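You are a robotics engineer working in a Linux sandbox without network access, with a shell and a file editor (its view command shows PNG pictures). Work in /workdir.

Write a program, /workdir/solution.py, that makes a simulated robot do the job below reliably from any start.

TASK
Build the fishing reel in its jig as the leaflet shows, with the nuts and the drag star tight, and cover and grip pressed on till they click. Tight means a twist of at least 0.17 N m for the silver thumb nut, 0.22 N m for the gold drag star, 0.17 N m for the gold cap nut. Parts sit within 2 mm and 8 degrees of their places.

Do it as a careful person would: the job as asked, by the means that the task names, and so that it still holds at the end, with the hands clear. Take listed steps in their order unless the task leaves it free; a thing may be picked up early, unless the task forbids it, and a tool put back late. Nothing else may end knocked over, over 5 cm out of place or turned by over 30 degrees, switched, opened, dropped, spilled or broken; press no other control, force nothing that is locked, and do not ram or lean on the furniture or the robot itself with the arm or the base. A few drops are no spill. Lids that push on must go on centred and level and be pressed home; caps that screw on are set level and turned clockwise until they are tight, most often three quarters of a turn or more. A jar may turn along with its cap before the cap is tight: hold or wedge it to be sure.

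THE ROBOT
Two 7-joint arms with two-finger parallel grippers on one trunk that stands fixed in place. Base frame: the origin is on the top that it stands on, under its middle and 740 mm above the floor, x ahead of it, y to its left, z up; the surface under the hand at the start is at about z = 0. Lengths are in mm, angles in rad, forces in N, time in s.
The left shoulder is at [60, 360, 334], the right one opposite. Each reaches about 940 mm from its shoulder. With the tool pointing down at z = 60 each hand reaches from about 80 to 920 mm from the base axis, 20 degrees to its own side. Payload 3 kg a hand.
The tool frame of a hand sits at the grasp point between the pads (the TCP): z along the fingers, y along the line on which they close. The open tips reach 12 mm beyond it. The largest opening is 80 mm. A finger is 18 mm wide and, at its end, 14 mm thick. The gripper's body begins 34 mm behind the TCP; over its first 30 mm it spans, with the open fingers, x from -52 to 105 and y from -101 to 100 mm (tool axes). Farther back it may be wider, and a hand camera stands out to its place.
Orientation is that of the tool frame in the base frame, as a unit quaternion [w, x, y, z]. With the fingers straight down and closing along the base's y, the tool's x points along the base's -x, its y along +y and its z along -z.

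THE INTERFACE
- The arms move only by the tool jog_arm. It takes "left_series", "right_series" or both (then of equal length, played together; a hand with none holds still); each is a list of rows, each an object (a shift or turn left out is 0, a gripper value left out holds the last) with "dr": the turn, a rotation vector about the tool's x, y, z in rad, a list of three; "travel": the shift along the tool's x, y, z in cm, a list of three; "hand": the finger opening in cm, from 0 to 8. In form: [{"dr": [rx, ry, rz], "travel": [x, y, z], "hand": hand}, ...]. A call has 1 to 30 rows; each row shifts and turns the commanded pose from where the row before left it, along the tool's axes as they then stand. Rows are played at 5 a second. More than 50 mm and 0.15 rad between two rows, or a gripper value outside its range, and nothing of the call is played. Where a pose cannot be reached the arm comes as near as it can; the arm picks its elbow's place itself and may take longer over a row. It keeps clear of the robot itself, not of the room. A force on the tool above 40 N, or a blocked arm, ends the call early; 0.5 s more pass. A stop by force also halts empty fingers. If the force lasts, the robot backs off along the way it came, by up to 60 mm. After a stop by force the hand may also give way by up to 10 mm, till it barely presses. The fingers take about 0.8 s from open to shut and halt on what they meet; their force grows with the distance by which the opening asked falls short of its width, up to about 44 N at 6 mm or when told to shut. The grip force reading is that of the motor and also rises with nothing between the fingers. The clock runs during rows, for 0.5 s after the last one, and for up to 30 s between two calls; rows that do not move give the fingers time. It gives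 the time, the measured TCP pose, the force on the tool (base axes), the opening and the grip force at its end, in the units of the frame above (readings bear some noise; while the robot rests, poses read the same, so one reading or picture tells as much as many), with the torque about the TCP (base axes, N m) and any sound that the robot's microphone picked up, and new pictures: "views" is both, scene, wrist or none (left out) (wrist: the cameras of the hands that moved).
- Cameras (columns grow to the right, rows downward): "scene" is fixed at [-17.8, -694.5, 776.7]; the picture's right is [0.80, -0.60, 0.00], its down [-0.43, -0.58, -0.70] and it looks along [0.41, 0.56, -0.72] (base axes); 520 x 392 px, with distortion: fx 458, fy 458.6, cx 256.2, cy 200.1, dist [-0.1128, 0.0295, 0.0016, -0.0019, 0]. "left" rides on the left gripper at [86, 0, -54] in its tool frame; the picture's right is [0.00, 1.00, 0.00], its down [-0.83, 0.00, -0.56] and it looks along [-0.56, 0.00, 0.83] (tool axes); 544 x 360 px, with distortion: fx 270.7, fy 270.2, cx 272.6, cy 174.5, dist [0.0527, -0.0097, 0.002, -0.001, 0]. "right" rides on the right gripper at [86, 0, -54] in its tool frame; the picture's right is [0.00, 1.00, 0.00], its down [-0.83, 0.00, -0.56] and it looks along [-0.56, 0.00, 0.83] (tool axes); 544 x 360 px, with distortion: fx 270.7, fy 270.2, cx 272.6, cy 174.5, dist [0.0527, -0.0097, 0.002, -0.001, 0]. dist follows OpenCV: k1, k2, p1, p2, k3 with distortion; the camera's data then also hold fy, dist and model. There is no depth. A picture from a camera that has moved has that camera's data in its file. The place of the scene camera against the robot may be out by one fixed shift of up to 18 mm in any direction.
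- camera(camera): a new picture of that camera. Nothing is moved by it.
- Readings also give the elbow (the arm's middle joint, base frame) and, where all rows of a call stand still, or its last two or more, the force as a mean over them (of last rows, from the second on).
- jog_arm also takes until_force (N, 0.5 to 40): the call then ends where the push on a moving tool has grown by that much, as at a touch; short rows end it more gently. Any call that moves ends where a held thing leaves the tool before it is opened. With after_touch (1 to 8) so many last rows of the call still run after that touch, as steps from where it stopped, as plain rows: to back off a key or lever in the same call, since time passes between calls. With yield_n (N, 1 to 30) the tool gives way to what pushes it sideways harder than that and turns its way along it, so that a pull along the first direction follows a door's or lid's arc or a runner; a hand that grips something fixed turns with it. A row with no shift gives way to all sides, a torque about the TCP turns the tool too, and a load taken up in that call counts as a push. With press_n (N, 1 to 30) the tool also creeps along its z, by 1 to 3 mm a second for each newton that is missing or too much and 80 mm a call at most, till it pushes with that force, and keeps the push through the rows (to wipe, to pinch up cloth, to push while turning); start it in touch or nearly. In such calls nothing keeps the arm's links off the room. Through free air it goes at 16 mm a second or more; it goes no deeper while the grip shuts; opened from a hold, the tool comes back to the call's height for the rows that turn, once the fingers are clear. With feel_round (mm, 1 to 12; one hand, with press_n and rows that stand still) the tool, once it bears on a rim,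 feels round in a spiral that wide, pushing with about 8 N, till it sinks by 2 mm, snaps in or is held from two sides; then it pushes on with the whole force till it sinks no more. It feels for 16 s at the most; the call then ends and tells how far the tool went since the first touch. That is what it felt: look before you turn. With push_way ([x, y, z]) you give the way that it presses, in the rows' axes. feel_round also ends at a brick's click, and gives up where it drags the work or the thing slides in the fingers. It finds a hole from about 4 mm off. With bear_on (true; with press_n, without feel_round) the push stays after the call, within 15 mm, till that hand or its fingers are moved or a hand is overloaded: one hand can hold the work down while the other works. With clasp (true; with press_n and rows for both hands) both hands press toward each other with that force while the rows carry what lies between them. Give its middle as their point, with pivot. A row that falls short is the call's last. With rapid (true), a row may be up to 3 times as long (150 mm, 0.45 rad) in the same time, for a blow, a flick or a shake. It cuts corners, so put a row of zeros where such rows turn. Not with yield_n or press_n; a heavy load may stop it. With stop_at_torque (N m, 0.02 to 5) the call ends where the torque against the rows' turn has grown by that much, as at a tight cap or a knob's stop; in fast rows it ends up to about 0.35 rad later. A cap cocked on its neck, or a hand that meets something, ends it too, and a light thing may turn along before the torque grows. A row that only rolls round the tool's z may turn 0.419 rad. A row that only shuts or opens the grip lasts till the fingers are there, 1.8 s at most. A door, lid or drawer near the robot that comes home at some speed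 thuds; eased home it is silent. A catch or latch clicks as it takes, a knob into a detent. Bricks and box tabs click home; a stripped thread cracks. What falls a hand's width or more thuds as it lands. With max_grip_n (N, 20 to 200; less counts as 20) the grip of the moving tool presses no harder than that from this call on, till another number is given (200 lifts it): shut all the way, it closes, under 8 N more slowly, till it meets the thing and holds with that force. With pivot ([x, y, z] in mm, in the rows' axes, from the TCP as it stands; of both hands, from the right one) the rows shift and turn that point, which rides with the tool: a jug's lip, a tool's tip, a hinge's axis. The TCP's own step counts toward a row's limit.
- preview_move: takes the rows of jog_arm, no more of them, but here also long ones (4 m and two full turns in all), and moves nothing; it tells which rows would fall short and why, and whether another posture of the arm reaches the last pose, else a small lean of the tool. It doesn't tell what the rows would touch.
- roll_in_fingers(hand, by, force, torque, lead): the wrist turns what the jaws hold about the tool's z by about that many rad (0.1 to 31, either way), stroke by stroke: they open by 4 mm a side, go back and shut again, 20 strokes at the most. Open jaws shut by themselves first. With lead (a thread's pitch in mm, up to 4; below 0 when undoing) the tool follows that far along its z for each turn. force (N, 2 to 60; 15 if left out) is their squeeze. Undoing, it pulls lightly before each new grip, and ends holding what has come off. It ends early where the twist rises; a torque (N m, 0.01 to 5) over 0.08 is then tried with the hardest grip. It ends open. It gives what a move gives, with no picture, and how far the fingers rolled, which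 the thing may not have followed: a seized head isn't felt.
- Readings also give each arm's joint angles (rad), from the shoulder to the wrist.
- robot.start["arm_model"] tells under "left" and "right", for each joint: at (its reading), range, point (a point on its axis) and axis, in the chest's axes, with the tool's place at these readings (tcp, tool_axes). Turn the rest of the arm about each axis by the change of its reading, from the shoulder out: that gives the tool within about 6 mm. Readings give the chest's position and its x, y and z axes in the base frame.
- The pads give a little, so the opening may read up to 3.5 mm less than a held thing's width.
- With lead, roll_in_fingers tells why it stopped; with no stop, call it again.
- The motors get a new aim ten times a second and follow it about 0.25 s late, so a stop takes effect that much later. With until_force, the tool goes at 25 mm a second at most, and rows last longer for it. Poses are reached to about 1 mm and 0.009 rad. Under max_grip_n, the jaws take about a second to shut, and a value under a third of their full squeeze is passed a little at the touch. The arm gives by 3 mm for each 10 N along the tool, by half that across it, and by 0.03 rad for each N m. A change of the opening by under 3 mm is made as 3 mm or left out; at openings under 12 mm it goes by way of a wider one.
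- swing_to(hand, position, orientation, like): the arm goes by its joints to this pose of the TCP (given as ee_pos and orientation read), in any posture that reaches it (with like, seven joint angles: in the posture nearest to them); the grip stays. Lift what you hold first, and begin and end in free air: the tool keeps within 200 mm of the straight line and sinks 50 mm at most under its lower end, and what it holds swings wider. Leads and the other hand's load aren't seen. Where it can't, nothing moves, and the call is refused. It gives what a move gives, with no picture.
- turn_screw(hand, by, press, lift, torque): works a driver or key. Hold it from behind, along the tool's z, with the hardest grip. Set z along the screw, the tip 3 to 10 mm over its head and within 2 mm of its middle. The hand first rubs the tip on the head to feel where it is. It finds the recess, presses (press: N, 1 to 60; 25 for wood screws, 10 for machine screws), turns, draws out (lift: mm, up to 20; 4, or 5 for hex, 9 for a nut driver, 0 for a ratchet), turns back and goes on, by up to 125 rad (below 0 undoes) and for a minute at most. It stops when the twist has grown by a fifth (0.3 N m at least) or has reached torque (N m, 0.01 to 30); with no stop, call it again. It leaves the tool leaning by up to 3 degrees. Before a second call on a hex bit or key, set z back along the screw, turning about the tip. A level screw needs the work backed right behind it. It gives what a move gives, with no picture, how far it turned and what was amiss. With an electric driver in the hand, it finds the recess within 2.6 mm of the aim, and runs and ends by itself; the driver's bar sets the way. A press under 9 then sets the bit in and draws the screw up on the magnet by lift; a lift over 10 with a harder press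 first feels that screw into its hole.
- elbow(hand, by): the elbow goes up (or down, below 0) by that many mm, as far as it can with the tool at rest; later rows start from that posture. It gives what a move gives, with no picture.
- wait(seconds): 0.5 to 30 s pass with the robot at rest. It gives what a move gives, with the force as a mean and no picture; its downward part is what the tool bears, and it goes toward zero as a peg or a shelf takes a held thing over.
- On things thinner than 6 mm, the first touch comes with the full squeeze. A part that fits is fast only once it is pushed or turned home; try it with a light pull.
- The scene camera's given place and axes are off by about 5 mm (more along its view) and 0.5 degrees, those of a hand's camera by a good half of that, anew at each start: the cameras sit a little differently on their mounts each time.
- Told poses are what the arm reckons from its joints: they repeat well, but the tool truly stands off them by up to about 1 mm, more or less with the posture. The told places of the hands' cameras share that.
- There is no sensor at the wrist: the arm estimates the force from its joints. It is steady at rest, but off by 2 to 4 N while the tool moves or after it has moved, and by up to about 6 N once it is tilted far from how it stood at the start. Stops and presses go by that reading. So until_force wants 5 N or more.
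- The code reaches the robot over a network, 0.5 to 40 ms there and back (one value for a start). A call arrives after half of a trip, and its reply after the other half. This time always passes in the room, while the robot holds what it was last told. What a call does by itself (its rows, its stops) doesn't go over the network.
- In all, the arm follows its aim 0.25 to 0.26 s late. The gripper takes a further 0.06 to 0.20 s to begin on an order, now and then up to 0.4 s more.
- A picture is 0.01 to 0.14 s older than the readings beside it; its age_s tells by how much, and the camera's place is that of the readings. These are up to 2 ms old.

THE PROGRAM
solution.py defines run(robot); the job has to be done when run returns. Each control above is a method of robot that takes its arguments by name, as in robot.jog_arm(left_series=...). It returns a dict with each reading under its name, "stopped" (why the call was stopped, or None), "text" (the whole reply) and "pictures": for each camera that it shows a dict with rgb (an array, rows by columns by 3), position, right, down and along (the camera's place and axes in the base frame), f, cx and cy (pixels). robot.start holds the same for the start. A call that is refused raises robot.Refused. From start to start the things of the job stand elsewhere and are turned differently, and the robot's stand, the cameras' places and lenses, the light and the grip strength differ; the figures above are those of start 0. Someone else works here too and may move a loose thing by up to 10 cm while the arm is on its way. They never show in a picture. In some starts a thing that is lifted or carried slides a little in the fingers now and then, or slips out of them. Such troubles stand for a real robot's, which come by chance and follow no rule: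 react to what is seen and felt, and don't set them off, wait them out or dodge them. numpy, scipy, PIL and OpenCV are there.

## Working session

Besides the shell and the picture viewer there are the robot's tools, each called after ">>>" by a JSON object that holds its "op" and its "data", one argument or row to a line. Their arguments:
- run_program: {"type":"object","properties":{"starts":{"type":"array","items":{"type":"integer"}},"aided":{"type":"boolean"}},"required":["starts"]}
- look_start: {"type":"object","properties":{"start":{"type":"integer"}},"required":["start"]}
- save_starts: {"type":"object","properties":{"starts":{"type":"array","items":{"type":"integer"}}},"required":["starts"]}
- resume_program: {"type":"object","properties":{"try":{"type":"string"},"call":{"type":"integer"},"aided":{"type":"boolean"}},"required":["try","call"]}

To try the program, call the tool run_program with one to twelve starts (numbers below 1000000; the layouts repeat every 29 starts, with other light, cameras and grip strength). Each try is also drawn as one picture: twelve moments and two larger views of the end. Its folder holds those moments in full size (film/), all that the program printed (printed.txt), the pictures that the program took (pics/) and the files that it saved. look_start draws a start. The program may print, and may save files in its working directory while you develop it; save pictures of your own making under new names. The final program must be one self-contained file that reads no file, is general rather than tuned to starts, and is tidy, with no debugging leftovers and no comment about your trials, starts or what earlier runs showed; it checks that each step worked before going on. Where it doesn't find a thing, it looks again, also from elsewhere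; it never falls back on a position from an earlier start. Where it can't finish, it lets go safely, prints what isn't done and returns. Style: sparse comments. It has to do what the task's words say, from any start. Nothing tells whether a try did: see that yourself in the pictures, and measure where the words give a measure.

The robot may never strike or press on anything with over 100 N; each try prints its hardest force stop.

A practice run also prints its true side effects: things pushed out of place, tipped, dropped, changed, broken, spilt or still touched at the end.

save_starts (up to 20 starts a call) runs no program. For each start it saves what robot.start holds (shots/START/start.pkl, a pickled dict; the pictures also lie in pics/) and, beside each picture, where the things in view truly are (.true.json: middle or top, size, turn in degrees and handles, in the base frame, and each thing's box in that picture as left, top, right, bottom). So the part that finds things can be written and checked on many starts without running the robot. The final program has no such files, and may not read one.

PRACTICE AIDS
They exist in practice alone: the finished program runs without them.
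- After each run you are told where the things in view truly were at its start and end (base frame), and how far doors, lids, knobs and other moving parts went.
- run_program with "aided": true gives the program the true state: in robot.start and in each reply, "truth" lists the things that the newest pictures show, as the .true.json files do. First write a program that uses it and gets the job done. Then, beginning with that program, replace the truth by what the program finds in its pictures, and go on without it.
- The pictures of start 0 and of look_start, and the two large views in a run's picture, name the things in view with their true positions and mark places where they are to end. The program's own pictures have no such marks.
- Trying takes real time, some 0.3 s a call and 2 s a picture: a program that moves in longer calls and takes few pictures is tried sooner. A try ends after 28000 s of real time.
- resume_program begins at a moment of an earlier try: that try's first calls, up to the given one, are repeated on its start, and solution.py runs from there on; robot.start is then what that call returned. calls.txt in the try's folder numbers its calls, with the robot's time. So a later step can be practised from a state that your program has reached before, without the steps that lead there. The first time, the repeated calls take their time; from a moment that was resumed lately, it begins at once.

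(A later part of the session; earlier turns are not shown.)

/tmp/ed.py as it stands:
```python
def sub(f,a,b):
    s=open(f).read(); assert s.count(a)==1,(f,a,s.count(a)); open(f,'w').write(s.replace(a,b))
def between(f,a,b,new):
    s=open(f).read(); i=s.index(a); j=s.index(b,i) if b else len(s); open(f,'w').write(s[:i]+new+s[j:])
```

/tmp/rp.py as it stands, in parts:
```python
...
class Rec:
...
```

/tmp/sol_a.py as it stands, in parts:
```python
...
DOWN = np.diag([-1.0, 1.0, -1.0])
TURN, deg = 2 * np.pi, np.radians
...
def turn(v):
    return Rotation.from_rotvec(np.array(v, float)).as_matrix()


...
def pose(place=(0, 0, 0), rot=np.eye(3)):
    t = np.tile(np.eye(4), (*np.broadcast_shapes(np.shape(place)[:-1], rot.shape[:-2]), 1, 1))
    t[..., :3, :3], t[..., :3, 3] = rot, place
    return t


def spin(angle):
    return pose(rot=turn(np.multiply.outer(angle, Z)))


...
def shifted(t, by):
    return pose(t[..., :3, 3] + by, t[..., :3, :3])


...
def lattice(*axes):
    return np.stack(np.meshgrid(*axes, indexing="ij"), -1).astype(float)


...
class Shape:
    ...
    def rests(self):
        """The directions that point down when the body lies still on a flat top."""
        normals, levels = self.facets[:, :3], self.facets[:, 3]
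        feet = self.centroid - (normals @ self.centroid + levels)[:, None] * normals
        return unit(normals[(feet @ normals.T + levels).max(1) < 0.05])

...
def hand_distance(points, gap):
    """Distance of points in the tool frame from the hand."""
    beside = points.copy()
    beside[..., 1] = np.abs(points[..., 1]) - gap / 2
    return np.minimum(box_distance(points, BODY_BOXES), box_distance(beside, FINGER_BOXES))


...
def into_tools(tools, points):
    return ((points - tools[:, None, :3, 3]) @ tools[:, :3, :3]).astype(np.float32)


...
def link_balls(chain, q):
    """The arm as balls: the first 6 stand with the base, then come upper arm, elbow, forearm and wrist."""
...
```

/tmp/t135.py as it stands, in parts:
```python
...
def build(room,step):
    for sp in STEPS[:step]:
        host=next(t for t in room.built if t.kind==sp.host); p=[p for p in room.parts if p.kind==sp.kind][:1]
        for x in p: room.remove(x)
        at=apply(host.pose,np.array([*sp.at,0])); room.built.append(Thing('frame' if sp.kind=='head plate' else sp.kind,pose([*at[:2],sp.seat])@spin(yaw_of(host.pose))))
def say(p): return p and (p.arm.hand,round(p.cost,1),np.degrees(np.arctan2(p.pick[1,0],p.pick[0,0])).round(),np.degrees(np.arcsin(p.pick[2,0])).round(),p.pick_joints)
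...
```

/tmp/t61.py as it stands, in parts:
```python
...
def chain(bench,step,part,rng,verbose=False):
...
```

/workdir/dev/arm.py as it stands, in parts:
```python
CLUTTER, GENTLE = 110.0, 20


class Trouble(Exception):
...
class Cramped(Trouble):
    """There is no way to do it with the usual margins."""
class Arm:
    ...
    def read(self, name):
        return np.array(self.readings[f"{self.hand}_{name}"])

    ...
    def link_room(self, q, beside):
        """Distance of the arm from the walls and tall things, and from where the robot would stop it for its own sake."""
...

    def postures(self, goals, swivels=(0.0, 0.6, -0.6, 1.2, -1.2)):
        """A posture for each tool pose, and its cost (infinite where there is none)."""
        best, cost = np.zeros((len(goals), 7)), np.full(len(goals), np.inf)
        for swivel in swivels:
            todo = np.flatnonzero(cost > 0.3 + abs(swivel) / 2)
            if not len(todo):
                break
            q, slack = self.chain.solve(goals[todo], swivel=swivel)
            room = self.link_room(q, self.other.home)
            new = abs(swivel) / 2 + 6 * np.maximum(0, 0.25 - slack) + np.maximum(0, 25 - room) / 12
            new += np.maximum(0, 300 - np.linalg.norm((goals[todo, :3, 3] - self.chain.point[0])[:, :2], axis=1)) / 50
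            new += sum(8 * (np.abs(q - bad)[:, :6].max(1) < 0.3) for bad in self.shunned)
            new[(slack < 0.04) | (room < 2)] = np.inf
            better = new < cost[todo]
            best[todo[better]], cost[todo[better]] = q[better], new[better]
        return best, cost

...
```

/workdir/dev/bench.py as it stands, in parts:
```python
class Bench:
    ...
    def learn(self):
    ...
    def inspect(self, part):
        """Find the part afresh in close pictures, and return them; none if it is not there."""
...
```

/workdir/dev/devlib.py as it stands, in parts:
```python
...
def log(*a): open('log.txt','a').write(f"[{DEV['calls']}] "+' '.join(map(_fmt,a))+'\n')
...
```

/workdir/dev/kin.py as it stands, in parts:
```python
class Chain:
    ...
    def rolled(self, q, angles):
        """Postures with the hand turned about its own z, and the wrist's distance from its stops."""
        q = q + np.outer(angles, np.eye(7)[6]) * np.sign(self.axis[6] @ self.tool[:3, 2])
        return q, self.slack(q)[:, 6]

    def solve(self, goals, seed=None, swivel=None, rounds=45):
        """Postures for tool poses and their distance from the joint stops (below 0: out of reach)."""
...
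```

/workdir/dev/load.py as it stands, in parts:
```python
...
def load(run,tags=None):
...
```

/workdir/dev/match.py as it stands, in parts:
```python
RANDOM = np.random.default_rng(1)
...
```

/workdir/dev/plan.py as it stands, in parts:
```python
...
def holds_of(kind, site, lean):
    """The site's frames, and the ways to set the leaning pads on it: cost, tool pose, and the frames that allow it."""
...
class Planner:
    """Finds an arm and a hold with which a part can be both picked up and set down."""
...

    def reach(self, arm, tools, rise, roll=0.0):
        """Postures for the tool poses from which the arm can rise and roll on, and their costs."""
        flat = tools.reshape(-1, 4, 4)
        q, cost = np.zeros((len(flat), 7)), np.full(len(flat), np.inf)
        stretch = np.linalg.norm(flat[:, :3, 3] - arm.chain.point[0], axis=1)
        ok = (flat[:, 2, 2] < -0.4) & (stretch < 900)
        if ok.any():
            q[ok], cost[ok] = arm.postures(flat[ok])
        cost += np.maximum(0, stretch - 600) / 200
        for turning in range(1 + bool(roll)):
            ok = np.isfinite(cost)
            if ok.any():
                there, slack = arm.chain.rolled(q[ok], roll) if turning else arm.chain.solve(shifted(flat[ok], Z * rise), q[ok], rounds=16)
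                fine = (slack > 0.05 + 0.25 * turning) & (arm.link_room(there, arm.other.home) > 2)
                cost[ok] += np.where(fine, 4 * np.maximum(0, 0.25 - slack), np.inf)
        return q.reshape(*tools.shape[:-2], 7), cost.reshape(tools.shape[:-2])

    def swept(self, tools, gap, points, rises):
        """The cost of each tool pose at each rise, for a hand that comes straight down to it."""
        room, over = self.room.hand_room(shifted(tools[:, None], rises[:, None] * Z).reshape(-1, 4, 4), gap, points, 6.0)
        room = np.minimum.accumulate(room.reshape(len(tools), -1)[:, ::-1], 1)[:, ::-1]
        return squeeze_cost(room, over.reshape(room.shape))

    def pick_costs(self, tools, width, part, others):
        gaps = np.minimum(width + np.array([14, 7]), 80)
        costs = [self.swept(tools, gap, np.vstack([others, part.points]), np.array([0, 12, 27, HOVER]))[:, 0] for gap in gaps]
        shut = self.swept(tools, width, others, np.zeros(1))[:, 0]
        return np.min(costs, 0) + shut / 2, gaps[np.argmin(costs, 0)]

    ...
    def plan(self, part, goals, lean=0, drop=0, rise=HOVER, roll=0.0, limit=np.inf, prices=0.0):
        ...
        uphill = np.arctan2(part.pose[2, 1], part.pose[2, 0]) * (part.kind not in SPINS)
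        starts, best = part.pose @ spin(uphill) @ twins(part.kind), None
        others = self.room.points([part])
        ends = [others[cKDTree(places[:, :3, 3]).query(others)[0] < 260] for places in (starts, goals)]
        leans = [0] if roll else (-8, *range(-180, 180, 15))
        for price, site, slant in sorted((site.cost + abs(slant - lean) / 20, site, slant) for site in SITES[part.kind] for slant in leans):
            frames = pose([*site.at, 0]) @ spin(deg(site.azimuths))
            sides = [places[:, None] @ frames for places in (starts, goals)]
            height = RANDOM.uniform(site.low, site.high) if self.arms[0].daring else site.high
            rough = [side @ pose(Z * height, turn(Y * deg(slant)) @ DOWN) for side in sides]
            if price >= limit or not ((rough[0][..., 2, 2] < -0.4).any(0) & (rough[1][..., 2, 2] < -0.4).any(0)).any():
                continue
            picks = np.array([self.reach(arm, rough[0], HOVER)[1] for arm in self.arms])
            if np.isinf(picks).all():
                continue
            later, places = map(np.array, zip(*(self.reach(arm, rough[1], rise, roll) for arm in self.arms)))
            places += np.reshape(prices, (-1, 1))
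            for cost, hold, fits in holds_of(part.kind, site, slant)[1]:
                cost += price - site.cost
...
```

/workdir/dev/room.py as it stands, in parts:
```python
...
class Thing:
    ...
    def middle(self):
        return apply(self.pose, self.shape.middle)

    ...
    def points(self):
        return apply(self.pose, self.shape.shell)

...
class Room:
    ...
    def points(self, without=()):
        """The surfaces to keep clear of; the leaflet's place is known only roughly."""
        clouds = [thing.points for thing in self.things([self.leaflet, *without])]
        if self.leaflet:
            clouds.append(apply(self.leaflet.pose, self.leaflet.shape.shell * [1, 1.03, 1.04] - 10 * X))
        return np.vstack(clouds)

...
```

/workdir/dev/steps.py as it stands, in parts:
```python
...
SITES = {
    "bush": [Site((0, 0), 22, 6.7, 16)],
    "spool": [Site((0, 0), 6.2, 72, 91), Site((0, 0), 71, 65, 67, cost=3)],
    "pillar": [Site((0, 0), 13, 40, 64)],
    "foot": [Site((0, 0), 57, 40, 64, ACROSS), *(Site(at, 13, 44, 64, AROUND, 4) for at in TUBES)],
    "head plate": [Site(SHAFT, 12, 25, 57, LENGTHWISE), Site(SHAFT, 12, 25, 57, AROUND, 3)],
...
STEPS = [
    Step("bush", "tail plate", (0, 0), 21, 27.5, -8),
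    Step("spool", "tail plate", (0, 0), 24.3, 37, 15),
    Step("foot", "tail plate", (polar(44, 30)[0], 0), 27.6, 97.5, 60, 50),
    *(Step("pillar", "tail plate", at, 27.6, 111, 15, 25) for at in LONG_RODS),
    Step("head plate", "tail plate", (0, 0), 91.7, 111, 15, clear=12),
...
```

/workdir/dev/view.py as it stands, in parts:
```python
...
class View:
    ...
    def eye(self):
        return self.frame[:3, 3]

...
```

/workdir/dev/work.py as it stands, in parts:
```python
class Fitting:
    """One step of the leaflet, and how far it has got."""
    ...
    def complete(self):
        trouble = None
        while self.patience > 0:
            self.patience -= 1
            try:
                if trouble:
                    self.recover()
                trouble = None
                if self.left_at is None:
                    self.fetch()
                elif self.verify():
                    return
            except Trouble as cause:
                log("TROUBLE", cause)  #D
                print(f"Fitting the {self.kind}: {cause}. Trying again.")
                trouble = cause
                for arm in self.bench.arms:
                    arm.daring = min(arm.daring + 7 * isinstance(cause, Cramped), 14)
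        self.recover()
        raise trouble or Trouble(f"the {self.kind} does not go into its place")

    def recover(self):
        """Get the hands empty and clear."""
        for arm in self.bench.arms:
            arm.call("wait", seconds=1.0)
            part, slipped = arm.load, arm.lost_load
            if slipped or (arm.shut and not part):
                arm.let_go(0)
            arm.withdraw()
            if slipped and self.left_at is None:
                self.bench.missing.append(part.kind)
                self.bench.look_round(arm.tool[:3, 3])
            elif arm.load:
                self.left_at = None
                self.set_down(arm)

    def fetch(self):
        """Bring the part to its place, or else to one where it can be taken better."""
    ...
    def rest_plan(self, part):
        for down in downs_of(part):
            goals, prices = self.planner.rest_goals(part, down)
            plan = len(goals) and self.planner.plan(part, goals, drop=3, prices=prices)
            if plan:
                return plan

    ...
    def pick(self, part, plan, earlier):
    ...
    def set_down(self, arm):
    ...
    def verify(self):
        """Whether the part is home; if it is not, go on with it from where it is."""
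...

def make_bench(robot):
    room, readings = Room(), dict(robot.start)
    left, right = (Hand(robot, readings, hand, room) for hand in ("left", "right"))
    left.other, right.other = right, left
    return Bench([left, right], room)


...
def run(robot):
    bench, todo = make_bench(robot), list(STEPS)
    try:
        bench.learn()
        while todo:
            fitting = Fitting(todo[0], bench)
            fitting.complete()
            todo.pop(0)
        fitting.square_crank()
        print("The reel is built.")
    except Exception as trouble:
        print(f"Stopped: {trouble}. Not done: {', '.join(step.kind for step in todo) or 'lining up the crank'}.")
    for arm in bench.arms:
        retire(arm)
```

```bash
cd /workdir/dev; cat > /tmp/t136.py <<'EOF'
exec(open('/tmp/t135.py').read().split("if __name__")[0])
def why(arm,q,beside):
    tools, balls, radii = link_balls(arm.chain, q); moving,size=balls[:,6:],radii[6:]
    far_tool, far, far_radii = link_balls(arm.other.chain, beside); far=far[0]
    a=(np.linalg.norm(moving[:, :, None] - far, axis=3) - size[:, None] - far_radii)[0]-15; b=(hand_distance(into_tools(tools, far), arm.gap) - far_radii - 26)[0]
    return round(a.min(),1),np.add(np.unravel_index(a.argmin(),a.shape),[6,0]),round(b.min(),1),b.argmin()
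for step in (0,7):
    R=Rec('040_start24'); room=R.room; bench=R.bench; arm=bench.arms[1]; pl=Planner(bench.arms,room)
    room.parts=[Thing(k,p) for k,p in pickle.load(open('/tmp/p24.pkl','rb'))]; build(room,step)
    nut=min((p for p in room.parts if p.kind=='nut'),key=lambda p:p.middle[0])
    others=room.points([nut]); others=others[np.linalg.norm(others-nut.middle,axis=1)<260]
    G=lattice(np.arange(0,360,10),[-45,-37,-30,-22,-15,-8,0,8,15,30],[-6,0,6],[15,19]).reshape(-1,4)
    T=nut.pose@spin(deg(G[:,0]))@pose(Z*9,turn(Y*deg(G[:,1:2])))@pose(G[:,2:3]*X+(G[:,3:]-9)*Z,DOWN)
    far=link_balls(arm.other.chain,arm.other.home); d=(hand_distance(into_tools(T,far[1][0,:4]),32)-far[2][:4]).min(1); k=d>5; G,T=G[k],T[k]
    c=pl.pick_costs(T,25,nut,others)[0]; k=np.isfinite(c); G,T,c=G[k],T[k],c[k]
    for q0 in (0,-.8):
        home=arm.other.rests[0]+q0*np.eye(7)[0]; res=[]
        for sw in (0,.6,-.6,1.2,-1.2):
            q,s=arm.chain.solve(T,swivel=sw); q2,s2=arm.chain.solve(shifted(T,Z*45),q,rounds=16)
            r=np.where((s>.04)&(s2>.05),np.minimum(arm.link_room(q,home),arm.link_room(q2,home)),-99); i=r.argmax()
            print(step,q0,sw,[(r>x).sum() for x in (2,-5,-12)],G[i],np.degrees(np.arctan2(T[i,1,0],T[i,0,0])).round(),c[i].round(1),r[i].round(1),why(arm,q[i],home),why(arm,q2[i],home))
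EOF
python3 /tmp/t136.py | sed 's/np.float64//g;s/np.int64//g'; grep -h -i -o "refus[^\n]*\|too near[^\n]*\|robot itself[^\n]*" ../runs/0*/printed.txt | cut -c1-200 | sort | uniq -c | sort -rn | head
```

```text
0 0 0 [2, 10, 25] [300. -15.   0.  19.] -77.0 0.2 4.3 (34.2, array([15,  5]), 5.0, 1) (10.2, array([15,  5]), 4.3, 1)
0 0 0.6 [17, 43, 66] [340. -15.  -6.  19.] -37.0 0.0 11.2 (66.4, array([18,  5]), 12.5, 0) (47.9, array([15,  5]), 11.2, 1)
0 0 -0.6 [0, 0, 0] [110.  15.   6.  19.] 93.0 0.2 -14.1 (43.4, array([18,  5]), -14.1, 1) (26.2, array([18,  5]), -5.6, 1)
0 0 1.2 [17, 43, 66] [340. -15.  -6.  19.] -37.0 0.0 11.2 (66.4, array([18,  5]), 12.5, 0) (51.4, array([18,  5]), 11.2, 1)
0 0 -1.2 [0, 0, 0] [110.  15.   6.  19.] 93.0 0.2 -14.1 (43.4, array([18,  5]), -14.1, 1) (26.2, array([18,  5]), -5.6, 1)
0 -0.8 0 [4, 9, 23] [300. -15.   0.  19.] -77.0 0.2 4.3 (32.4, array([18,  5]), 5.0, 1) (14.4, array([18,  5]), 4.3, 1)
0 -0.8 0.6 [16, 30, 42] [340. -15.  -6.  19.] -37.0 0.0 11.2 (42.0, array([18,  5]), 12.5, 0) (24.6, array([18,  5]), 11.2, 1)
0 -0.8 -0.6 [0, 0, 0] [110.  15.   6.  19.] 93.0 0.2 -14.1 (34.6, array([18,  5]), -14.1, 1) (16.4, array([18,  5]), -5.6, 1)
0 -0.8 1.2 [16, 30, 42] [340. -15.  -6.  19.] -37.0 0.0 11.2 (42.0, array([18,  5]), 12.5, 0) (24.6, array([18,  5]), 11.2, 1)
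0 -0.8 -1.2 [0, 0, 0] [110.  15.   6.  19.] 93.0 0.2 -14.1 (34.6, array([18,  5]), -14.1, 1) (16.4, array([18,  5]), -5.6, 1)
7 0 0 [0, 0, 3] [290. -15.   0.  19.] -87.0 3.7 -9.0 (38.8, array([18,  5]), -9.0, 0) (21.6, array([18,  5]), -1.2, 0)
7 0 0.6 [0, 1, 8] [ 0. -8.  0. 19.] -17.0 0.0 -3.4 (32.6, array([18,  5]), -3.2, 0) (16.5, array([18,  5]), -3.4, 1)
7 0 -0.6 [0, 0, 0] [110.  15.   0.  19.] 93.0 3.7 -15.7 (38.8, array([18,  5]), -15.7, 1) (21.6, array([18,  5]), -7.1, 1)
7 0 1.2 [0, 1, 7] [ 0. -8.  0. 19.] -17.0 0.0 -3.7 (32.6, array([18,  5]), -3.2, 0) (16.5, array([18,  5]), -3.4, 1)
7 0 -1.2 [0, 0, 0] [110.  15.   0.  19.] 93.0 3.7 -15.7 (38.8, array([18,  5]), -15.7, 1) (21.6, array([18,  5]), -7.1, 1)
7 -0.8 0 [0, 0, 3] [290. -15.   0.  19.] -87.0 3.7 -9.0 (29.2, array([18,  5]), -9.0, 0) (10.8, array([18,  5]), -1.2, 0)
7 -0.8 0.6 [0, 0, 2] [290.  -8.  -6.  19.] -87.0 1.1 -11.7 (8.1, array([18,  5]), -9.2, 0) (-11.7, array([18,  5]), -2.2, 2)
7 -0.8 -0.6 [0, 0, 0] [110.  15.   0.  19.] 93.0 3.7 -15.7 (29.2, array([18,  5]), -15.7, 1) (10.8, array([18,  5]), -7.1, 1)
7 -0.8 1.2 [0, 0, 1] [290.  -8.  -6.  19.] -87.0 1.1 -11.7 (8.1, array([18,  5]), -9.2, 0) (-11.7, array([18,  5]), -2.2, 2)
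7 -0.8 -1.2 [0, 0, 0] [110.  15.   0.  19.] 93.0 3.7 -15.7 (29.2, array([18,  5]), -15.7, 1) (10.8, array([18,  5]), -7.1, 1)
     14 refused it fou
      1 Refused', 'start']
```

```bash
cd /workdir/dev; cat > /tmp/e2.py <<'EOF'
exec(open('/tmp/ed.py').read())
sub('arm.py','CLUTTER, GENTLE = 110.0, 20\n','CLUTTER, GENTLE = 110.0, 20\nSWIVELS = (0.0, 0.6, -0.6, 1.2, -1.2)\n')
sub('arm.py','def postures(self, goals, swivels=(0.0, 0.6, -0.6, 1.2, -1.2)):','def postures(self, goals, swivels):')
between('plan.py','    def reach(self','    def swept(','''    def reach(self, arm, tools, rise, roll=0.0):
        """Postures for the tool poses from which the arm can rise and roll on, and their costs."""
        flat = tools.reshape(-1, 4, 4)
        q, cost = np.zeros((len(flat), 7)), np.full(len(flat), np.inf)
        stretch = np.linalg.norm(flat[:, :3, 3] - arm.chain.point[0], axis=1)
        todo = (flat[:, 2, 2] < -0.4) & (stretch < 900)
        for swivels in [SWIVELS] + [(swivel,) for swivel in SWIVELS if arm.daring]:
            q[todo], cost[todo] = arm.postures(flat[todo], swivels)
            todo &= np.isfinite(cost)
            for turning in range(1 + bool(roll)):
                ok = todo & np.isfinite(cost)
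                if ok.any():
                    there, slack = arm.chain.rolled(q[ok], roll) if turning else arm.chain.solve(shifted(flat[ok], Z * rise), q[ok], rounds=16)
                    fine = (slack > 0.05 + 0.25 * turning) & (arm.link_room(there, arm.other.home) > 2)
                    cost[ok] += np.where(fine, 4 * np.maximum(0, 0.25 - slack), np.inf)
            todo &= np.isinf(cost)
        cost += np.maximum(0, stretch - 600) / 200
        return q.reshape(*tools.shape[:-2], 7), cost.reshape(tools.shape[:-2])

''')
sub('plan.py','''            height = RANDOM.uniform(site.low, site.high) if self.arms[0].daring else site.high
            rough = [side @ pose(Z * height, turn(Y * deg(slant)) @ DOWN) for side in sides]
''','''            middle = RANDOM.uniform([-5, 0, site.low], [5, 0, site.high + 5]) if self.arms[0].daring else Z * site.high
            rough = [side @ pose(middle, turn(Y * deg(slant)) @ DOWN) for side in sides]
''')
sub('work.py','''                if self.left_at is None:
                    self.fetch()
                elif self.verify():
                    return
''','''                if self.advance():
                    return
''')
sub('work.py','''    def recover(self):''','''    def advance(self):
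        """Do what is due next; whether the step is then done."""
        if self.left_at is not None:
            return self.verify()
        self.fetch()
        return False

    def recover(self):''')
sub('work.py','''print(f"Fitting the {self.kind}: {cause}. Trying again.")''','''print(f"Trying again: {cause}.")''')
sub('work.py','''def make_bench(''','''class Clearing(Fitting):
    """Before the first step: moves away any part that the growing reel would box in."""

    def boxed_in(self, part):
        room, due = self.room, max(k for k, step in enumerate(STEPS) if step.kind == part.kind)
        if not due or np.linalg.norm((part.middle - room.jig.middle)[:2]) > 200:
            return False
        parts, built = room.parts, room.built
        room.parts = [part]
        room.built = built + [Thing(step.kind, room.jig.pose @ pose([*step.at, step.seat])) for step in STEPS[:due]]
        plan = self.rest_plan(part)
        room.parts, room.built = parts, built
        return not plan

    def complete(self):
        self.boxed = [part for part in self.room.parts if self.boxed_in(part)] * 5
        log("boxed", [(part.kind, part.middle) for part in self.boxed])  #D
        super().complete()

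    def advance(self):
        self.boxed = [part for part in self.boxed if part in self.room.parts]
        if not self.boxed:
            return True
        part = self.boxed.pop()
        views = self.bench.inspect(part)
        plan = views and self.rest_plan(part)
        if not plan:
            raise Cramped(f"the {part.kind} cannot be taken hold of")
        self.pick(part, plan, views)
        self.set_down(plan.arm)
        self.boxed = [other for other in self.boxed if other is not part]
        return False


def make_bench(''')
sub('work.py','''        bench.learn()
''','''        bench.learn()
        Clearing(todo[0], bench).complete()
''')
EOF
python3 /tmp/e2.py; grep -n "postures(" *.py | grep -v final; ./build.sh devlib devrun; cat devlib.py devrun.py build.sh final.sh; cat > /tmp/t137.py <<'EOF'
exec(open('/tmp/t135.py').read().split("if __name__")[0])
for step in (0,7):
    R=Rec('040_start24'); room=R.room; bench=R.bench
    room.parts=[Thing(k,p) for k,p in pickle.load(open('/tmp/p24.pkl','rb'))]; build(room,step)
    nut=min((p for p in room.parts if p.kind=='nut'),key=lambda p:p.middle[0])
    if not step:
        c=Clearing(STEPS[0],bench); t0=time.process_time(); print([(p.kind,c.boxed_in(p)) for p in room.parts if np.linalg.norm(p.middle-room.jig.middle)<220],time.process_time()-t0)
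    for d in (0,7,7,7,14,14,14):
        f=Fitting(STEPS[0],bench)
        for a in bench.arms: a.daring=d
        t0=time.process_time(); print('  step',step,d,say(f.rest_plan(nut)),round(time.process_time()-t0,1),flush=True)
EOF
python3 /tmp/t137.py
```

```text
arm.py:130:    def postures(self, goals, swivels):
plan.py:47:            q[todo], cost[todo] = arm.postures(flat[todo], swivels)
scout.py:29:        q, cost = arm.postures(tools, swivels)
import pickle, time, traceback, glob, os, sys
np.set_printoptions(suppress=True, precision=2, legacy='1.25', linewidth=200)
NAMES={'brass spool bush':'bush','green braid spool':'spool','reel foot':'foot','frame pillar':'pillar','reel head plate':'head plate','steel pinion':'pinion','brass main gear':'gear','black drag washer':'black washer','steel drag washer':'steel washer','flanged drag sleeve':'sleeve','crank arm':'crank','silver thumb nut':'nut','black gear cover':'cover','gold drag star':'star','gold cap nut':'cap','black crank grip':'grip','reel tail plate':'tail plate'}
DEV=dict(n=0,step=0,shots=[],t0=time.time(),calls=0,time=0)
def _fmt(a):
    if isinstance(a,(float,np.floating)): return f'{a:.2f}'
    if isinstance(a,(list,tuple)): return '('+' '.join(map(_fmt,a))+')'
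    if isinstance(a,np.ndarray): return _fmt(a.tolist())
    return str(a)
def log(*a): open('log.txt','a').write(f"[{DEV['calls']}] "+' '.join(map(_fmt,a))+'\n')
def truth(kind,jig): return [(t['centre']-jig[:3,3],t['size']) for t in DEV['last'].get('truth') or [] if NAMES.get(t['name'])==kind and np.linalg.norm((t['centre']-jig[:3,3])[:2])<70]
def reel_truth(): return [(NAMES.get(t['name']),t['centre'],t['yaw'],t['tilt']) for t in DEV.get('truth') or [] if NAMES.get(t['name']) in('crank','cap','head plate','grip','star')]
def heard(reply): return {k:v for k,v in reply.items() if not k.startswith(('left','right','chest','stopped','time_s','text','pictures','truth'))} or ''
def yaws(kind,arm): return [(t['centre'],t['yaw'],t['tilt']) for t in DEV.get('truth') or [] if NAMES.get(t['name'])==kind and np.linalg.norm((t['centre']-arm.tool[:3,3]))<60]
_call=Arm.call
def _c(self,name,**kw):
    try: r=_call(self,name,**kw)
    except Trouble as e:
        open('trace.txt','a').write(f"  refused {self.hand} {name} {_fmt(kw.get('position',''))} like {_fmt(kw.get('like',''))} from {_fmt(self.joints)} {e}\n"); raise
    DEV['calls']+=1; DEV['last']=r; DEV['truth']=r.get('truth') or DEV.get('truth')
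    if name!='camera':
        o={k:(len(v) if k.endswith('series') else _fmt(v)) for k,v in kw.items() if k not in('hand','orientation')}
        open('trace.txt','a').write(f"{DEV['calls']} {r.get('time_s')} {self.hand} {name} {o} -> {_fmt(self.tool[:3,3])} q {_fmt(self.joints)} F {_fmt(self.read('contact_force'))} gap {self.gap} {heard(r)} {(r['stopped'] or '')[:110]}\n")
    if r.get('stopped') and ('limit' in r['stopped'] or 'block' in r['stopped']): log('!! FORCE',DEV['calls'],self.hand,name,r['stopped'][:120])
    return r
Arm.call=_c
_look=Arm.look
def _rec(self):
    v=_look(self); p=dict(DEV['last']['pictures'][self.hand]); v.raw=p['rgb']; v.n=DEV['n']; DEV['n']+=1
    DEV['shots'].append(dict(p,n=v.n,hand=self.hand,tool=v.tool,gap=v.gap,mount=self.mount.copy(),white=self.white,bare=np.packbits(v.bare),truth=DEV['last'].get('truth'),notes=[],load=self.load and (self.load.kind,self.load_pose))); v.rec=DEV['shots'][-1]
    return v
Arm.look=_rec
def note(view,tag,things): view.rec['notes'].append((tag,[(t.kind,t.pose.copy()) for t in things]))
def flush():
    if DEV['shots']: pickle.dump(DEV['shots'],open(f"shots_{DEV['step']:02d}_{DEV['shots'][0]['n']:03d}.pkl",'wb')); DEV['shots']=[]
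def off_truth(thing,tool=None):
    k={'frame':'head plate'}.get(thing.kind,thing.kind); T=[t for t in DEV.get('truth') or [] if NAMES.get(t['name'])==k]
    if not T: return '-'
    t=min(T,key=lambda t:np.linalg.norm(t['centre']-thing.middle)); d=t['centre']-thing.middle
    return '<'+' '.join(f'{x:.1f}' for x in (d if tool is None else d@tool[:3,:3]))+f" y{t['yaw']} t{t['tilt']}>"
def peek(arm,kind,do):
    if not do or not DEV.get('truth'): return ''
    arm.call('camera',camera=arm.hand); return yaws(kind,arm)
def checkpoint(bench):
    import resource
    bench.arms[0].call('wait',seconds=0.5)
    rd=bench.arms[0].readings; room=bench.room; T=lambda ts:[(t.kind,t.pose) for t in ts]
    st=dict(step=DEV['step'],calls=DEV['calls'],n=DEV['n'],rd={k:v for k,v in rd.items() if k!='pictures'},jig=room.jig.pose,leaflet=room.leaflet.pose,boards=T(room.boards),parts=T(room.parts),built=T(room.built),mat=room.mat,missing=bench.missing,
            arms=[(a.mount,a.white,a.aim) for a in bench.arms],tag='step')
    pickle.dump(st,open(f"state_{DEV['calls']:04d}.pkl",'wb')); log('== STEP',DEV['step'],STEPS[min(DEV['step'],18)].kind,'t',rd['time_s'],'real',time.time()-DEV['t0'],'cpu',time.process_time(),'MB',resource.getrusage(0).ru_maxrss//1000)
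def bench_of(robot,st,start={}):
    class R:
        Refused=getattr(robot,'Refused',Exception)
        def __getattr__(s,k): return getattr(robot,k)
    R.start=dict({**st['rd'],**start},pictures={h:dict(rgb=np.full((360,544,3),99,np.uint8)) for h in('left','right')})
    bench=make_bench(R()); room=bench.room; U=lambda ts:[Thing(k,p) for k,p,*_ in ts]
    room.jig,room.leaflet,room.boards,room.parts,room.built,room.mat=Thing('jig',st['jig']),Thing('leaflet',st['leaflet']),U(st['boards']),U(st['parts']),U(st['built']),st['mat']; bench.missing=st['missing']
    if not any(t.kind=='tail plate' for t in room.built): room.built=[Thing('tail plate',st['jig'])]+[Thing('frame',t.pose) if t.kind=='head plate' else t for t in room.built]
    for a,(m,w,aim,*_) in zip(bench.arms,st['arms']): a.mount,a.white,a.aim=m,w,aim
    return bench
def restore(robot):
    here=os.path.basename(os.getcwd()); pat='*start'+here.split('start')[1] if 'start' in here else '*'
    S=[pickle.load(open(f,'rb')) for f in sorted(glob.glob(f'/workdir/runs/{pat}/state_*.pkl'),key=os.path.getmtime)[::-1][:1500]]
    st=min(S,key=lambda s:abs(s['rd']['time_s']-robot.start['time_s'])/50+sum(np.abs(np.array(s['rd'][k])-robot.start[k]).sum() for k in ('left_joint angles','right_joint angles') if k in robot.start))
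    DEV.update(step=st['step'],calls=st['calls'],n=st['n']); log('resumed',st['step'],st['calls'],st['rd']['time_s'],robot.start.get('time_s'),os.getcwd())
    return bench_of(robot,st,{k:v for k,v in robot.start.items() if k!='pictures'})
LAST=19
def run(robot):
    bench=None
    try:
        if robot.start.get('time_s',1)>0: bench=restore(robot)
        else:
            bench=make_bench(robot); bench.learn(); flush()
            log('mat',bench.room.mat,'jig',bench.room.jig.pose[:2,3],'missing',bench.missing,os.getcwd())
        while DEV['step']<LAST:
            checkpoint(bench); F=Fitting(STEPS[DEV['step']],bench); F.complete(); flush(); DEV['step']+=1
        checkpoint(bench); F.square_crank()
    except Exception: log(traceback.format_exc())
    flush(); print('end at step',DEV['step'])
    for a in bench.arms: retire(a)
    log('END',DEV['step'],time.time()-DEV['t0'])
#!/bin/bash
cd /workdir/dev; : > ../solution.py
for f in geo shape parts steps view hand kin room arm match find scout plan grasp bench work "$@"; do cat $f.py >> ../solution.py; printf '\n\n' >> ../solution.py; done
python3 -m py_compile ../solution.py
#!/bin/bash
cd /workdir/dev; ./build.sh
python3 - <<'PY'
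import re
out=[]
for l in open('/workdir/solution.py').read().split('\n'):
    if l.endswith('#D'): continue
    if l.endswith('#D-reply'): l=l.replace('reply = ','').replace('  #D-reply','')
    out.append(l)
open('/workdir/solution.py','w').write(open('/workdir/dev/head.txt').read()+re.sub(r'\n{4,}','\n\n\n','\n'.join(out)).rstrip()+'\n')
PY
python3 -m py_compile ../solution.py
[('head plate', False), ('cover', False), ('gear', False), ('pillar', False), ('nut', True), ('pinion', False), ('sleeve', False), ('black washer', False)] 56.964501643
  step 0 0 None 19.2
  step 0 7 ('right', 3.8, -73.0, -15.0, array([ 1.4 ,  0.71,  0.04,  2.01,  0.45,  0.2 , -0.87])) 8.2
  step 0 7 ('right', 3.8, -73.0, -15.0, array([ 1.4 ,  0.71,  0.04,  2.01,  0.45,  0.2 , -0.87])) 13.4
  step 0 7 ('right', 3.3, -33.0, -15.0, array([ 0.78,  0.86,  0.57,  1.93, -0.41,  0.42, -1.02])) 12.1
  step 0 14 ('right', 3.0, -73.0, -8.0, array([ 1.41,  0.71,  0.01,  1.97,  0.17,  0.34, -0.61])) 15.1
  step 0 14 ('right', 2.9, -73.0, -15.0, array([ 1.4 ,  0.71,  0.04,  2.01,  0.45,  0.2 , -0.87])) 12.3
  step 0 14 ('right', 3.2, -73.0, -15.0, array([ 1.4 ,  0.71,  0.04,  2.01,  0.45,  0.2 , -0.87])) 14.0
  step 7 0 None 22.2
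  step 7 7 None 24.8
  step 7 7 None 28.1
  step 7 7 None 28.9
  step 7 14 None 35.6
  step 7 14 None 40.7
  step 7 14 None 35.0
```

```bash
cd /workdir/dev; cat > /tmp/t138.py <<'EOF'
exec(open('/tmp/t135.py').read().split("if __name__")[0])
R=Rec('040_start24'); room=R.room; bench=R.bench; arm=bench.arms[1]; pl=Planner(bench.arms,room)
room.parts=[Thing(k,p) for k,p in pickle.load(open('/tmp/p24.pkl','rb'))]; build(room,7)
nut=min((p for p in room.parts if p.kind=='nut'),key=lambda p:p.middle[0]); others=room.points([nut])
for a in bench.arms: a.daring=14
H=np.arange(-35,5,3); print(H)
for slant in (-8,-15):
  for x,z in ((0,14),(0,19),(-6,19),(6,19)):
    T=pose(nut.pose[:3,3])@spin(deg(H+180))@pose([x,0,z],turn(Y*deg(slant))@DOWN)
    print(slant,x,z,'pick',pl.pick_costs(T,25,nut,others)[0]); print('         reach',pl.reach(arm,T,45)[1])
  print([(round(c,1),h[0,3],h[2,3]) for c,h,f in holds_of('nut',SITES['nut'][0],slant)[1]][:60])
EOF
python3 /tmp/t138.py | sed 's/np.float64//g'
```

```text
[-35 -32 -29 -26 -23 -20 -17 -14 -11  -8  -5  -2   1   4]
-8 0 14 pick [ inf  inf  inf  inf 2.19 2.13 2.13 4.76  inf  inf  inf  inf  inf  inf]
         reach [inf inf inf inf inf inf inf inf inf inf inf inf inf inf]
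-8 0 19 pick [ inf  inf  inf  inf 0.05 0.   0.   1.67  inf  inf  inf  inf  inf  inf]
         reach [ inf  inf  inf  inf  inf  inf  inf  inf  inf 2.67 2.59 2.65  inf  inf]
-8 -6 19 pick [ inf  inf  inf  inf 0.05  inf  inf  inf  inf  inf  inf  inf  inf  inf]
         reach [ inf  inf  inf  inf  inf  inf  inf  inf  inf  inf 2.68 2.59 2.6   inf]
-8 6 19 pick [ inf  inf  inf  inf 0.02 0.   0.   0.   0.   0.7   inf  inf  inf  inf]
         reach [ inf  inf  inf  inf  inf  inf  inf 2.68 2.61 2.53  inf  inf  inf  inf]
[(0.0, 0.0, 10.5), (0.1, 0.0, 12.0), (0.1, 0.0, 9.0), (0.1, 0.0, 13.5), (0.2, 0.0, 7.5), (0.2, 0.0, 15.0), (0.2, -3.0, 10.5), (0.3, -3.0, 12.0), (0.3, 3.0, 10.5), (0.3, 3.0, 12.0), (0.3, -3.0, 9.0), (0.3, -3.0, 13.5), (0.3, 3.0, 9.0), (0.3, -3.0, 15.0), (0.4, 3.0, 13.5), (0.4, 0.0, 6.0), (0.4, 3.0, 7.5), (0.4, -3.0, 7.5), (0.4, 3.0, 15.0), (0.5, -3.0, 6.0), (0.5, -6.0, 10.5), (0.5, 6.0, 12.0), (0.5, -6.0, 12.0), (0.5, -6.0, 9.0), (0.5, 6.0, 10.5), (0.6, -6.0, 13.5), (0.6, 3.0, 6.0), (0.6, 0.0, 16.5), (0.6, 6.0, 9.0), (0.6, 6.0, 13.5), (0.6, -6.0, 7.5), (0.6, -6.0, 15.0), (0.6, 6.0, 7.5), (0.7, 3.0, 16.5), (0.7, 6.0, 15.0), (0.7, -3.0, 16.5), (0.7, -6.0, 6.0), (0.9, 0.0, 4.5), (0.9, -3.0, 4.5), (1.0, 6.0, 6.0), (1.0, -6.0, 4.5), (1.0, 3.0, 4.5), (1.1, 0.0, 18.0), (1.1, -6.0, 16.5), (1.1, -3.0, 18.0), (1.1, 3.0, 18.0), (1.2, 6.0, 16.5), (1.3, 0.0, 3.0), (1.4, -3.0, 3.0), (1.4, 6.0, 4.5), (1.5, 3.0, 3.0), (1.5, -6.0, 3.0), (1.5, -6.0, 18.0), (1.6, 0.0, 19.5), (1.6, -3.0, 19.5), (1.6, 3.0, 19.5), (1.6, 6.0, 18.0), (1.8, 0.0, 1.5), (1.9, 6.0, 3.0), (1.9, -3.0, 1.5)]
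-15 0 14 pick [inf inf inf inf inf inf inf inf inf inf inf inf inf inf]
         reach [inf inf inf inf inf inf inf inf inf inf inf inf inf inf]
-15 0 19 pick [inf inf inf inf inf inf inf inf inf inf inf inf inf inf]
         reach [ inf  inf  inf  inf  inf  inf  inf  inf  inf  inf  inf  inf 2.64  inf]
-15 -6 19 pick [inf inf inf inf inf inf inf inf inf inf inf inf inf inf]
         reach [ inf  inf  inf  inf  inf  inf  inf  inf  inf  inf  inf  inf 2.65 2.59]
-15 6 19 pick [ inf  inf  inf  inf 1.41  inf  inf  inf  inf  inf  inf  inf  inf  inf]
         reach [inf inf inf inf inf inf inf inf inf inf inf inf inf inf]
[(0.1, 0.0, 10.5), (0.1, 0.0, 9.0), (0.1, 0.0, 12.0), (0.2, 0.0, 7.5), (0.2, 0.0, 13.5), (0.2, -3.0, 10.5), (0.2, -3.0, 12.0), (0.3, 0.0, 6.0), (0.3, -3.0, 13.5), (0.3, 0.0, 15.0), (0.3, -3.0, 9.0), (0.3, -3.0, 15.0), (0.3, 3.0, 12.0), (0.3, 3.0, 10.5), (0.3, 3.0, 9.0), (0.4, -3.0, 7.5), (0.4, 3.0, 7.5), (0.4, 3.0, 13.5), (0.5, -3.0, 6.0), (0.5, -6.0, 10.5), (0.5, 3.0, 15.0), (0.5, -6.0, 9.0), (0.5, -6.0, 12.0), (0.5, 0.0, 16.5), (0.5, -6.0, 13.5), (0.6, 3.0, 16.5), (0.6, -6.0, 7.5), (0.6, 6.0, 10.5), (0.6, 6.0, 9.0), (0.6, 6.0, 7.5), (0.7, 3.0, 6.0), (0.7, -6.0, 15.0), (0.8, 0.0, 4.5), (0.8, -3.0, 16.5), (0.8, -3.0, 4.5), (0.9, 3.0, 18.0), (1.0, 0.0, 18.0), (1.0, 6.0, 12.0), (1.1, -6.0, 6.0), (1.1, 6.0, 6.0), (1.2, 3.0, 4.5), (1.2, -6.0, 16.5), (1.2, -3.0, 18.0), (1.2, 0.0, 3.0), (1.3, -3.0, 3.0), (1.4, 3.0, 19.5), (1.5, 6.0, 13.5), (1.5, 0.0, 19.5), (1.6, 6.0, 4.5), (1.6, -6.0, 4.5), (1.6, 3.0, 3.0), (1.6, -6.0, 18.0), (1.7, -3.0, 19.5), (1.7, 0.0, 1.5), (1.8, -3.0, 1.5), (1.9, 6.0, 15.0), (1.9, 3.0, 21.0), (2.0, 0.0, 21.0), (2.0, 6.0, 3.0), (2.1, -6.0, 3.0)]
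```

```bash
cd /workdir/dev; cat > /tmp/e3.py <<'EOF'
exec(open('/tmp/ed.py').read())
sub('plan.py','''            todo &= np.isfinite(cost)
''','''            todo &= np.isfinite(cost) | (swivels is not SWIVELS)
''')
sub('plan.py','''                    there, slack = arm.chain.rolled(q[ok], roll) if turning else arm.chain.solve(shifted(flat[ok], Z * rise), q[ok], rounds=16)
''','''                    there, slack = arm.chain.rolled(q[ok], roll) if turning else arm.chain.solve(risen[ok], q[ok], rounds=16)
''')
sub('plan.py','''        todo = (flat[:, 2, 2] < -0.4) & (stretch < 900)
''','''        todo, risen = (flat[:, 2, 2] < -0.4) & (stretch < 900), shifted(flat, Z * rise)
''')
EOF
python3 /tmp/e3.py; ./build.sh devlib devrun; sed -i 's/^  print(\[(round.*$//; s/^H=/print(nut.pose,arm.gap);H=/' /tmp/t138.py; python3 /tmp/t138.py
```

```text
[[ -0.96  -0.29   0.   160.38]
 [  0.29  -0.96   0.   257.88]
 [ -0.     0.     1.    -0.06]
 [  0.     0.     0.     1.  ]] 80.1
[-35 -32 -29 -26 -23 -20 -17 -14 -11  -8  -5  -2   1   4]
-8 0 14 pick [ inf  inf  inf  inf 2.19 2.13 2.13 4.76  inf  inf  inf  inf  inf  inf]
         reach [inf inf inf inf inf inf inf inf inf inf inf inf inf inf]
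-8 0 19 pick [ inf  inf  inf  inf 0.05 0.   0.   1.67  inf  inf  inf  inf  inf  inf]
         reach [ inf  inf  inf  inf  inf  inf  inf  inf  inf 2.67 2.59 2.65  inf  inf]
-8 -6 19 pick [ inf  inf  inf  inf 0.05  inf  inf  inf  inf  inf  inf  inf  inf  inf]
         reach [ inf  inf  inf  inf  inf  inf  inf  inf  inf  inf 2.68 2.59 2.6   inf]
-8 6 19 pick [ inf  inf  inf  inf 0.02 0.   0.   0.   0.   0.7   inf  inf  inf  inf]
         reach [ inf  inf  inf  inf  inf  inf  inf 2.68 2.61 2.53  inf  inf  inf  inf]
-15 0 14 pick [inf inf inf inf inf inf inf inf inf inf inf inf inf inf]
         reach [inf inf inf inf inf inf inf inf inf inf inf inf inf inf]
-15 0 19 pick [inf inf inf inf inf inf inf inf inf inf inf inf inf inf]
         reach [ inf  inf  inf  inf  inf  inf  inf  inf  inf  inf  inf  inf 2.64  inf]
-15 -6 19 pick [inf inf inf inf inf inf inf inf inf inf inf inf inf inf]
         reach [ inf  inf  inf  inf  inf  inf  inf  inf  inf  inf  inf  inf 2.65 2.59]
-15 6 19 pick [ inf  inf  inf  inf 1.41  inf  inf  inf  inf  inf  inf  inf  inf  inf]
         reach [inf inf inf inf inf inf inf inf inf inf inf inf inf inf]
```

```bash
cd /workdir/dev; cat > /tmp/t139.py <<'EOF'
exec(open('/tmp/t138.py').read().split("print(nut.pose")[0]); exec('def why'+open('/tmp/t136.py').read().split('def why')[1].split('for step')[0])
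for h in (-23,-17,-11):
  for x in (-1.4,0,3,6):
    T=(pose(nut.pose[:3,3])@spin(deg(h+180))@pose([x,0,19],turn(Y*deg(-8))@DOWN))[None]
    for sw in (0,.6,1.2):
        q,s=arm.chain.solve(T,swivel=sw); q2,s2=arm.chain.solve(shifted(T,Z*45),q,rounds=16)
        print(h,x,sw,s,s2,arm.link_room(q,arm.other.home),arm.link_room(q2,arm.other.home),why(arm,q,arm.other.home),why(arm,q2,arm.other.home),arm.postures(T,(sw,))[1])
EOF
python3 /tmp/t139.py | sed 's/np.float64//g;s/np.int64//g'
```

```text
-23 -1.4 0 [1.] [1.1] [10.53] [-8.86] (2.1, array([15,  5]), -3.5, 0) (-22.9, array([15,  5]), -4.1, 1) [1.21]
-23 -1.4 0.6 [0.87] [0.96] [-2.07] [9.87] (32.6, array([18,  5]), -3.5, 0) (16.5, array([18,  5]), -4.1, 1) [inf]
-23 -1.4 1.2 [0.51] [0.63] [-5.39] [9.87] (32.6, array([18,  5]), -3.5, 0) (16.5, array([18,  5]), -4.1, 1) [inf]
-23 0 0 [1.] [1.1] [9.3] [-9.32] (1.7, array([15,  5]), -4.7, 0) (-23.3, array([15,  5]), -5.4, 1) [1.31]
-23 0 0.6 [0.87] [0.96] [-1.72] [8.61] (31.4, array([18,  5]), -4.7, 0) (15.2, array([18,  5]), -5.4, 1) [inf]
-23 0 1.2 [0.51] [0.63] [-5.44] [8.61] (31.4, array([18,  5]), -4.7, 0) (15.2, array([18,  5]), -5.4, 1) [inf]
-23 3 0 [1.] [1.1] [6.69] [-10.28] (1.0, array([15,  5]), -7.3, 0) (-24.3, array([15,  5]), -8.1, 1) [1.53]
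-23 3 0.6 [0.87] [0.96] [-0.9] [5.91] (28.8, array([18,  5]), -7.3, 0) (12.2, array([18,  5]), -8.1, 1) [inf]
-23 3 1.2 [0.51] [0.63] [-5.44] [5.91] (28.8, array([18,  5]), -7.3, 0) (12.2, array([18,  5]), -8.1, 1) [inf]
-23 6 0 [1.] [1.1] [4.11] [-11.18] (0.3, array([15,  5]), -9.9, 0) (-25.2, array([15,  5]), -10.8, 1) [1.74]
-23 6 0.6 [0.87] [0.96] [0.03] [3.23] (26.2, array([18,  5]), -9.9, 0) (9.3, array([18,  5]), -10.8, 1) [inf]
-23 6 1.2 [0.51] [0.63] [-5.31] [3.23] (26.2, array([18,  5]), -9.9, 0) (9.3, array([18,  5]), -10.8, 1) [inf]
-17 -1.4 0 [1.] [1.1] [10.83] [-11.31] (-0.2, array([15,  5]), -3.2, 0) (-25.3, array([15,  5]), -3.5, 1) [1.18]
-17 -1.4 0.6 [0.87] [0.96] [-0.46] [10.54] (32.6, array([18,  5]), -3.2, 0) (16.5, array([18,  5]), -3.5, 1) [inf]
-17 -1.4 1.2 [0.51] [0.63] [-3.71] [10.54] (32.6, array([18,  5]), -3.2, 0) (16.5, array([18,  5]), -3.5, 1) [inf]
-17 0 0 [1.] [1.1] [9.68] [-11.7] (-0.5, array([15,  5]), -4.3, 0) (-25.7, array([15,  5]), -4.6, 1) [1.28]
-17 0 0.6 [0.87] [0.96] [-0.11] [9.38] (31.4, array([18,  5]), -4.3, 0) (15.2, array([18,  5]), -4.6, 1) [inf]
-17 0 1.2 [0.51] [0.63] [-3.78] [9.38] (31.4, array([18,  5]), -4.3, 0) (15.2, array([18,  5]), -4.6, 1) [inf]
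-17 3 0 [1.] [1.1] [7.26] [-12.49] (-1.1, array([15,  5]), -6.7, 0) (-26.5, array([15,  5]), -7.1, 1) [1.48]
-17 3 0.6 [0.87] [0.96] [0.71] [6.92] (28.8, array([18,  5]), -6.7, 0) (12.2, array([18,  5]), -7.1, 1) [inf]
-17 3 1.2 [0.51] [0.63] [-3.82] [6.92] (28.8, array([18,  5]), -6.7, 0) (12.2, array([18,  5]), -7.1, 1) [inf]
-17 6 0 [1.] [1.1] [4.86] [-13.23] (-1.7, array([15,  5]), -9.1, 0) (-27.2, array([15,  5]), -9.5, 1) [1.68]
-17 6 0.6 [0.87] [0.96] [1.64] [4.48] (26.2, array([18,  5]), -9.1, 0) (9.3, array([18,  5]), -9.5, 1) [inf]
-17 6 1.2 [0.51] [0.63] [-3.77] [4.48] (26.2, array([18,  5]), -9.1, 0) (9.3, array([18,  5]), -9.5, 1) [inf]
-11 -1.4 0 [1.] [1.1] [11.66] [-13.62] (-2.3, array([15,  5]), -2.2, 0) (-27.6, array([15,  5]), -2.0, 1) [1.11]
-11 -1.4 0.6 [0.87] [0.96] [1.34] [11.97] (32.3, array([18,  5]), -2.2, 0) (16.2, array([18,  5]), -2.0, 1) [inf]
-11 -1.4 1.2 [0.51] [0.63] [-1.85] [11.97] (32.3, array([18,  5]), -2.2, 0) (16.2, array([18,  5]), -2.0, 1) [inf]
-11 0 0 [1.] [1.1] [10.79] [-13.93] (-2.6, array([15,  5]), -3.2, 0) (-27.9, array([15,  5]), -3.1, 1) [1.18]
-11 0 0.6 [0.87] [0.96] [1.67] [10.93] (31.1, array([18,  5]), -3.2, 0) (14.9, array([18,  5]), -3.1, 1) [inf]
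-11 0 1.2 [0.51] [0.63] [-1.94] [10.93] (31.1, array([18,  5]), -3.2, 0) (14.9, array([18,  5]), -3.1, 1) [inf]
-11 3 0 [1.] [1.1] [8.6] [-14.55] (-3.0, array([15,  5]), -5.4, 0) (-28.5, array([15,  5]), -5.2, 1) [1.37]
-11 3 0.6 [0.87] [0.96] [2.46] [8.75] (28.5, array([18,  5]), -5.4, 0) (12.0, array([18,  5]), -5.2, 1) [2.18]
-11 3 1.2 [0.51] [0.63] [-2.05] [8.75] (28.5, array([18,  5]), -5.4, 0) (12.0, array([18,  5]), -5.2, 1) [inf]
-11 6 0 [1.] [1.1] [6.45] [-15.1] (-3.5, array([15,  5]), -7.6, 0) (-29.1, array([15,  5]), -7.4, 1) [1.55]
-11 6 0.6 [0.87] [0.96] [3.35] [6.62] (25.9, array([18,  5]), -7.6, 0) (9.1, array([18,  5]), -7.4, 1) [2.1]
-11 6 1.2 [0.51] [0.63] [-2.06] [6.62] (25.9, array([18,  5]), -7.6, 0) (9.1, array([18,  5]), -7.4, 1) [inf]
```

```bash
cd /workdir/dev; cat > /tmp/e4.py <<'EOF'
exec(open('/tmp/ed.py').read())
sub('arm.py','SWIVELS = (0.0, 0.6, -0.6, 1.2, -1.2)\n','')
sub('plan.py','''        for swivels in [SWIVELS] + [(swivel,) for swivel in SWIVELS if arm.daring]:''','''        for swivels in [(0.0, 0.6, -0.6, 1.2, -1.2)] + [(swivel,) for swivel in (0.3, -0.3, 0.6, -0.6) if arm.daring]:''')
sub('plan.py','(swivels is not SWIVELS)','(len(swivels) == 1)')
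EOF
python3 /tmp/e4.py; ./build.sh devlib devrun; sed -i 's/for step in (0,7):/for step in (7,):/; s/(0,7,7,7,14,14,14)/(7,7,7,14,14,14,14)/' /tmp/t137.py; python3 /tmp/t137.py
```

```text
  step 7 7 ('right', 5.1, -23.0, -8.0, array([ 1.09,  0.76,  0.29,  1.9 , -0.14,  0.49, -1.32])) 16.0
  step 7 7 None 26.4
  step 7 7 None 26.7
  step 7 14 ('right', 3.3, -23.0, -8.0, array([ 1.09,  0.76,  0.29,  1.9 , -0.14,  0.49, -1.31])) 14.4
  step 7 14 ('right', 3.6, -23.0, -8.0, array([ 1.09,  0.76,  0.29,  1.9 , -0.14,  0.49, -1.31])) 10.3
  step 7 14 ('right', 3.7, -23.0, -8.0, array([ 1.09,  0.76,  0.29,  1.9 , -0.14,  0.49, -1.31])) 13.4
  step 7 14 ('right', 3.8, -23.0, -8.0, array([ 1.09,  0.76,  0.29,  1.9 , -0.14,  0.49, -1.31])) 19.9
```

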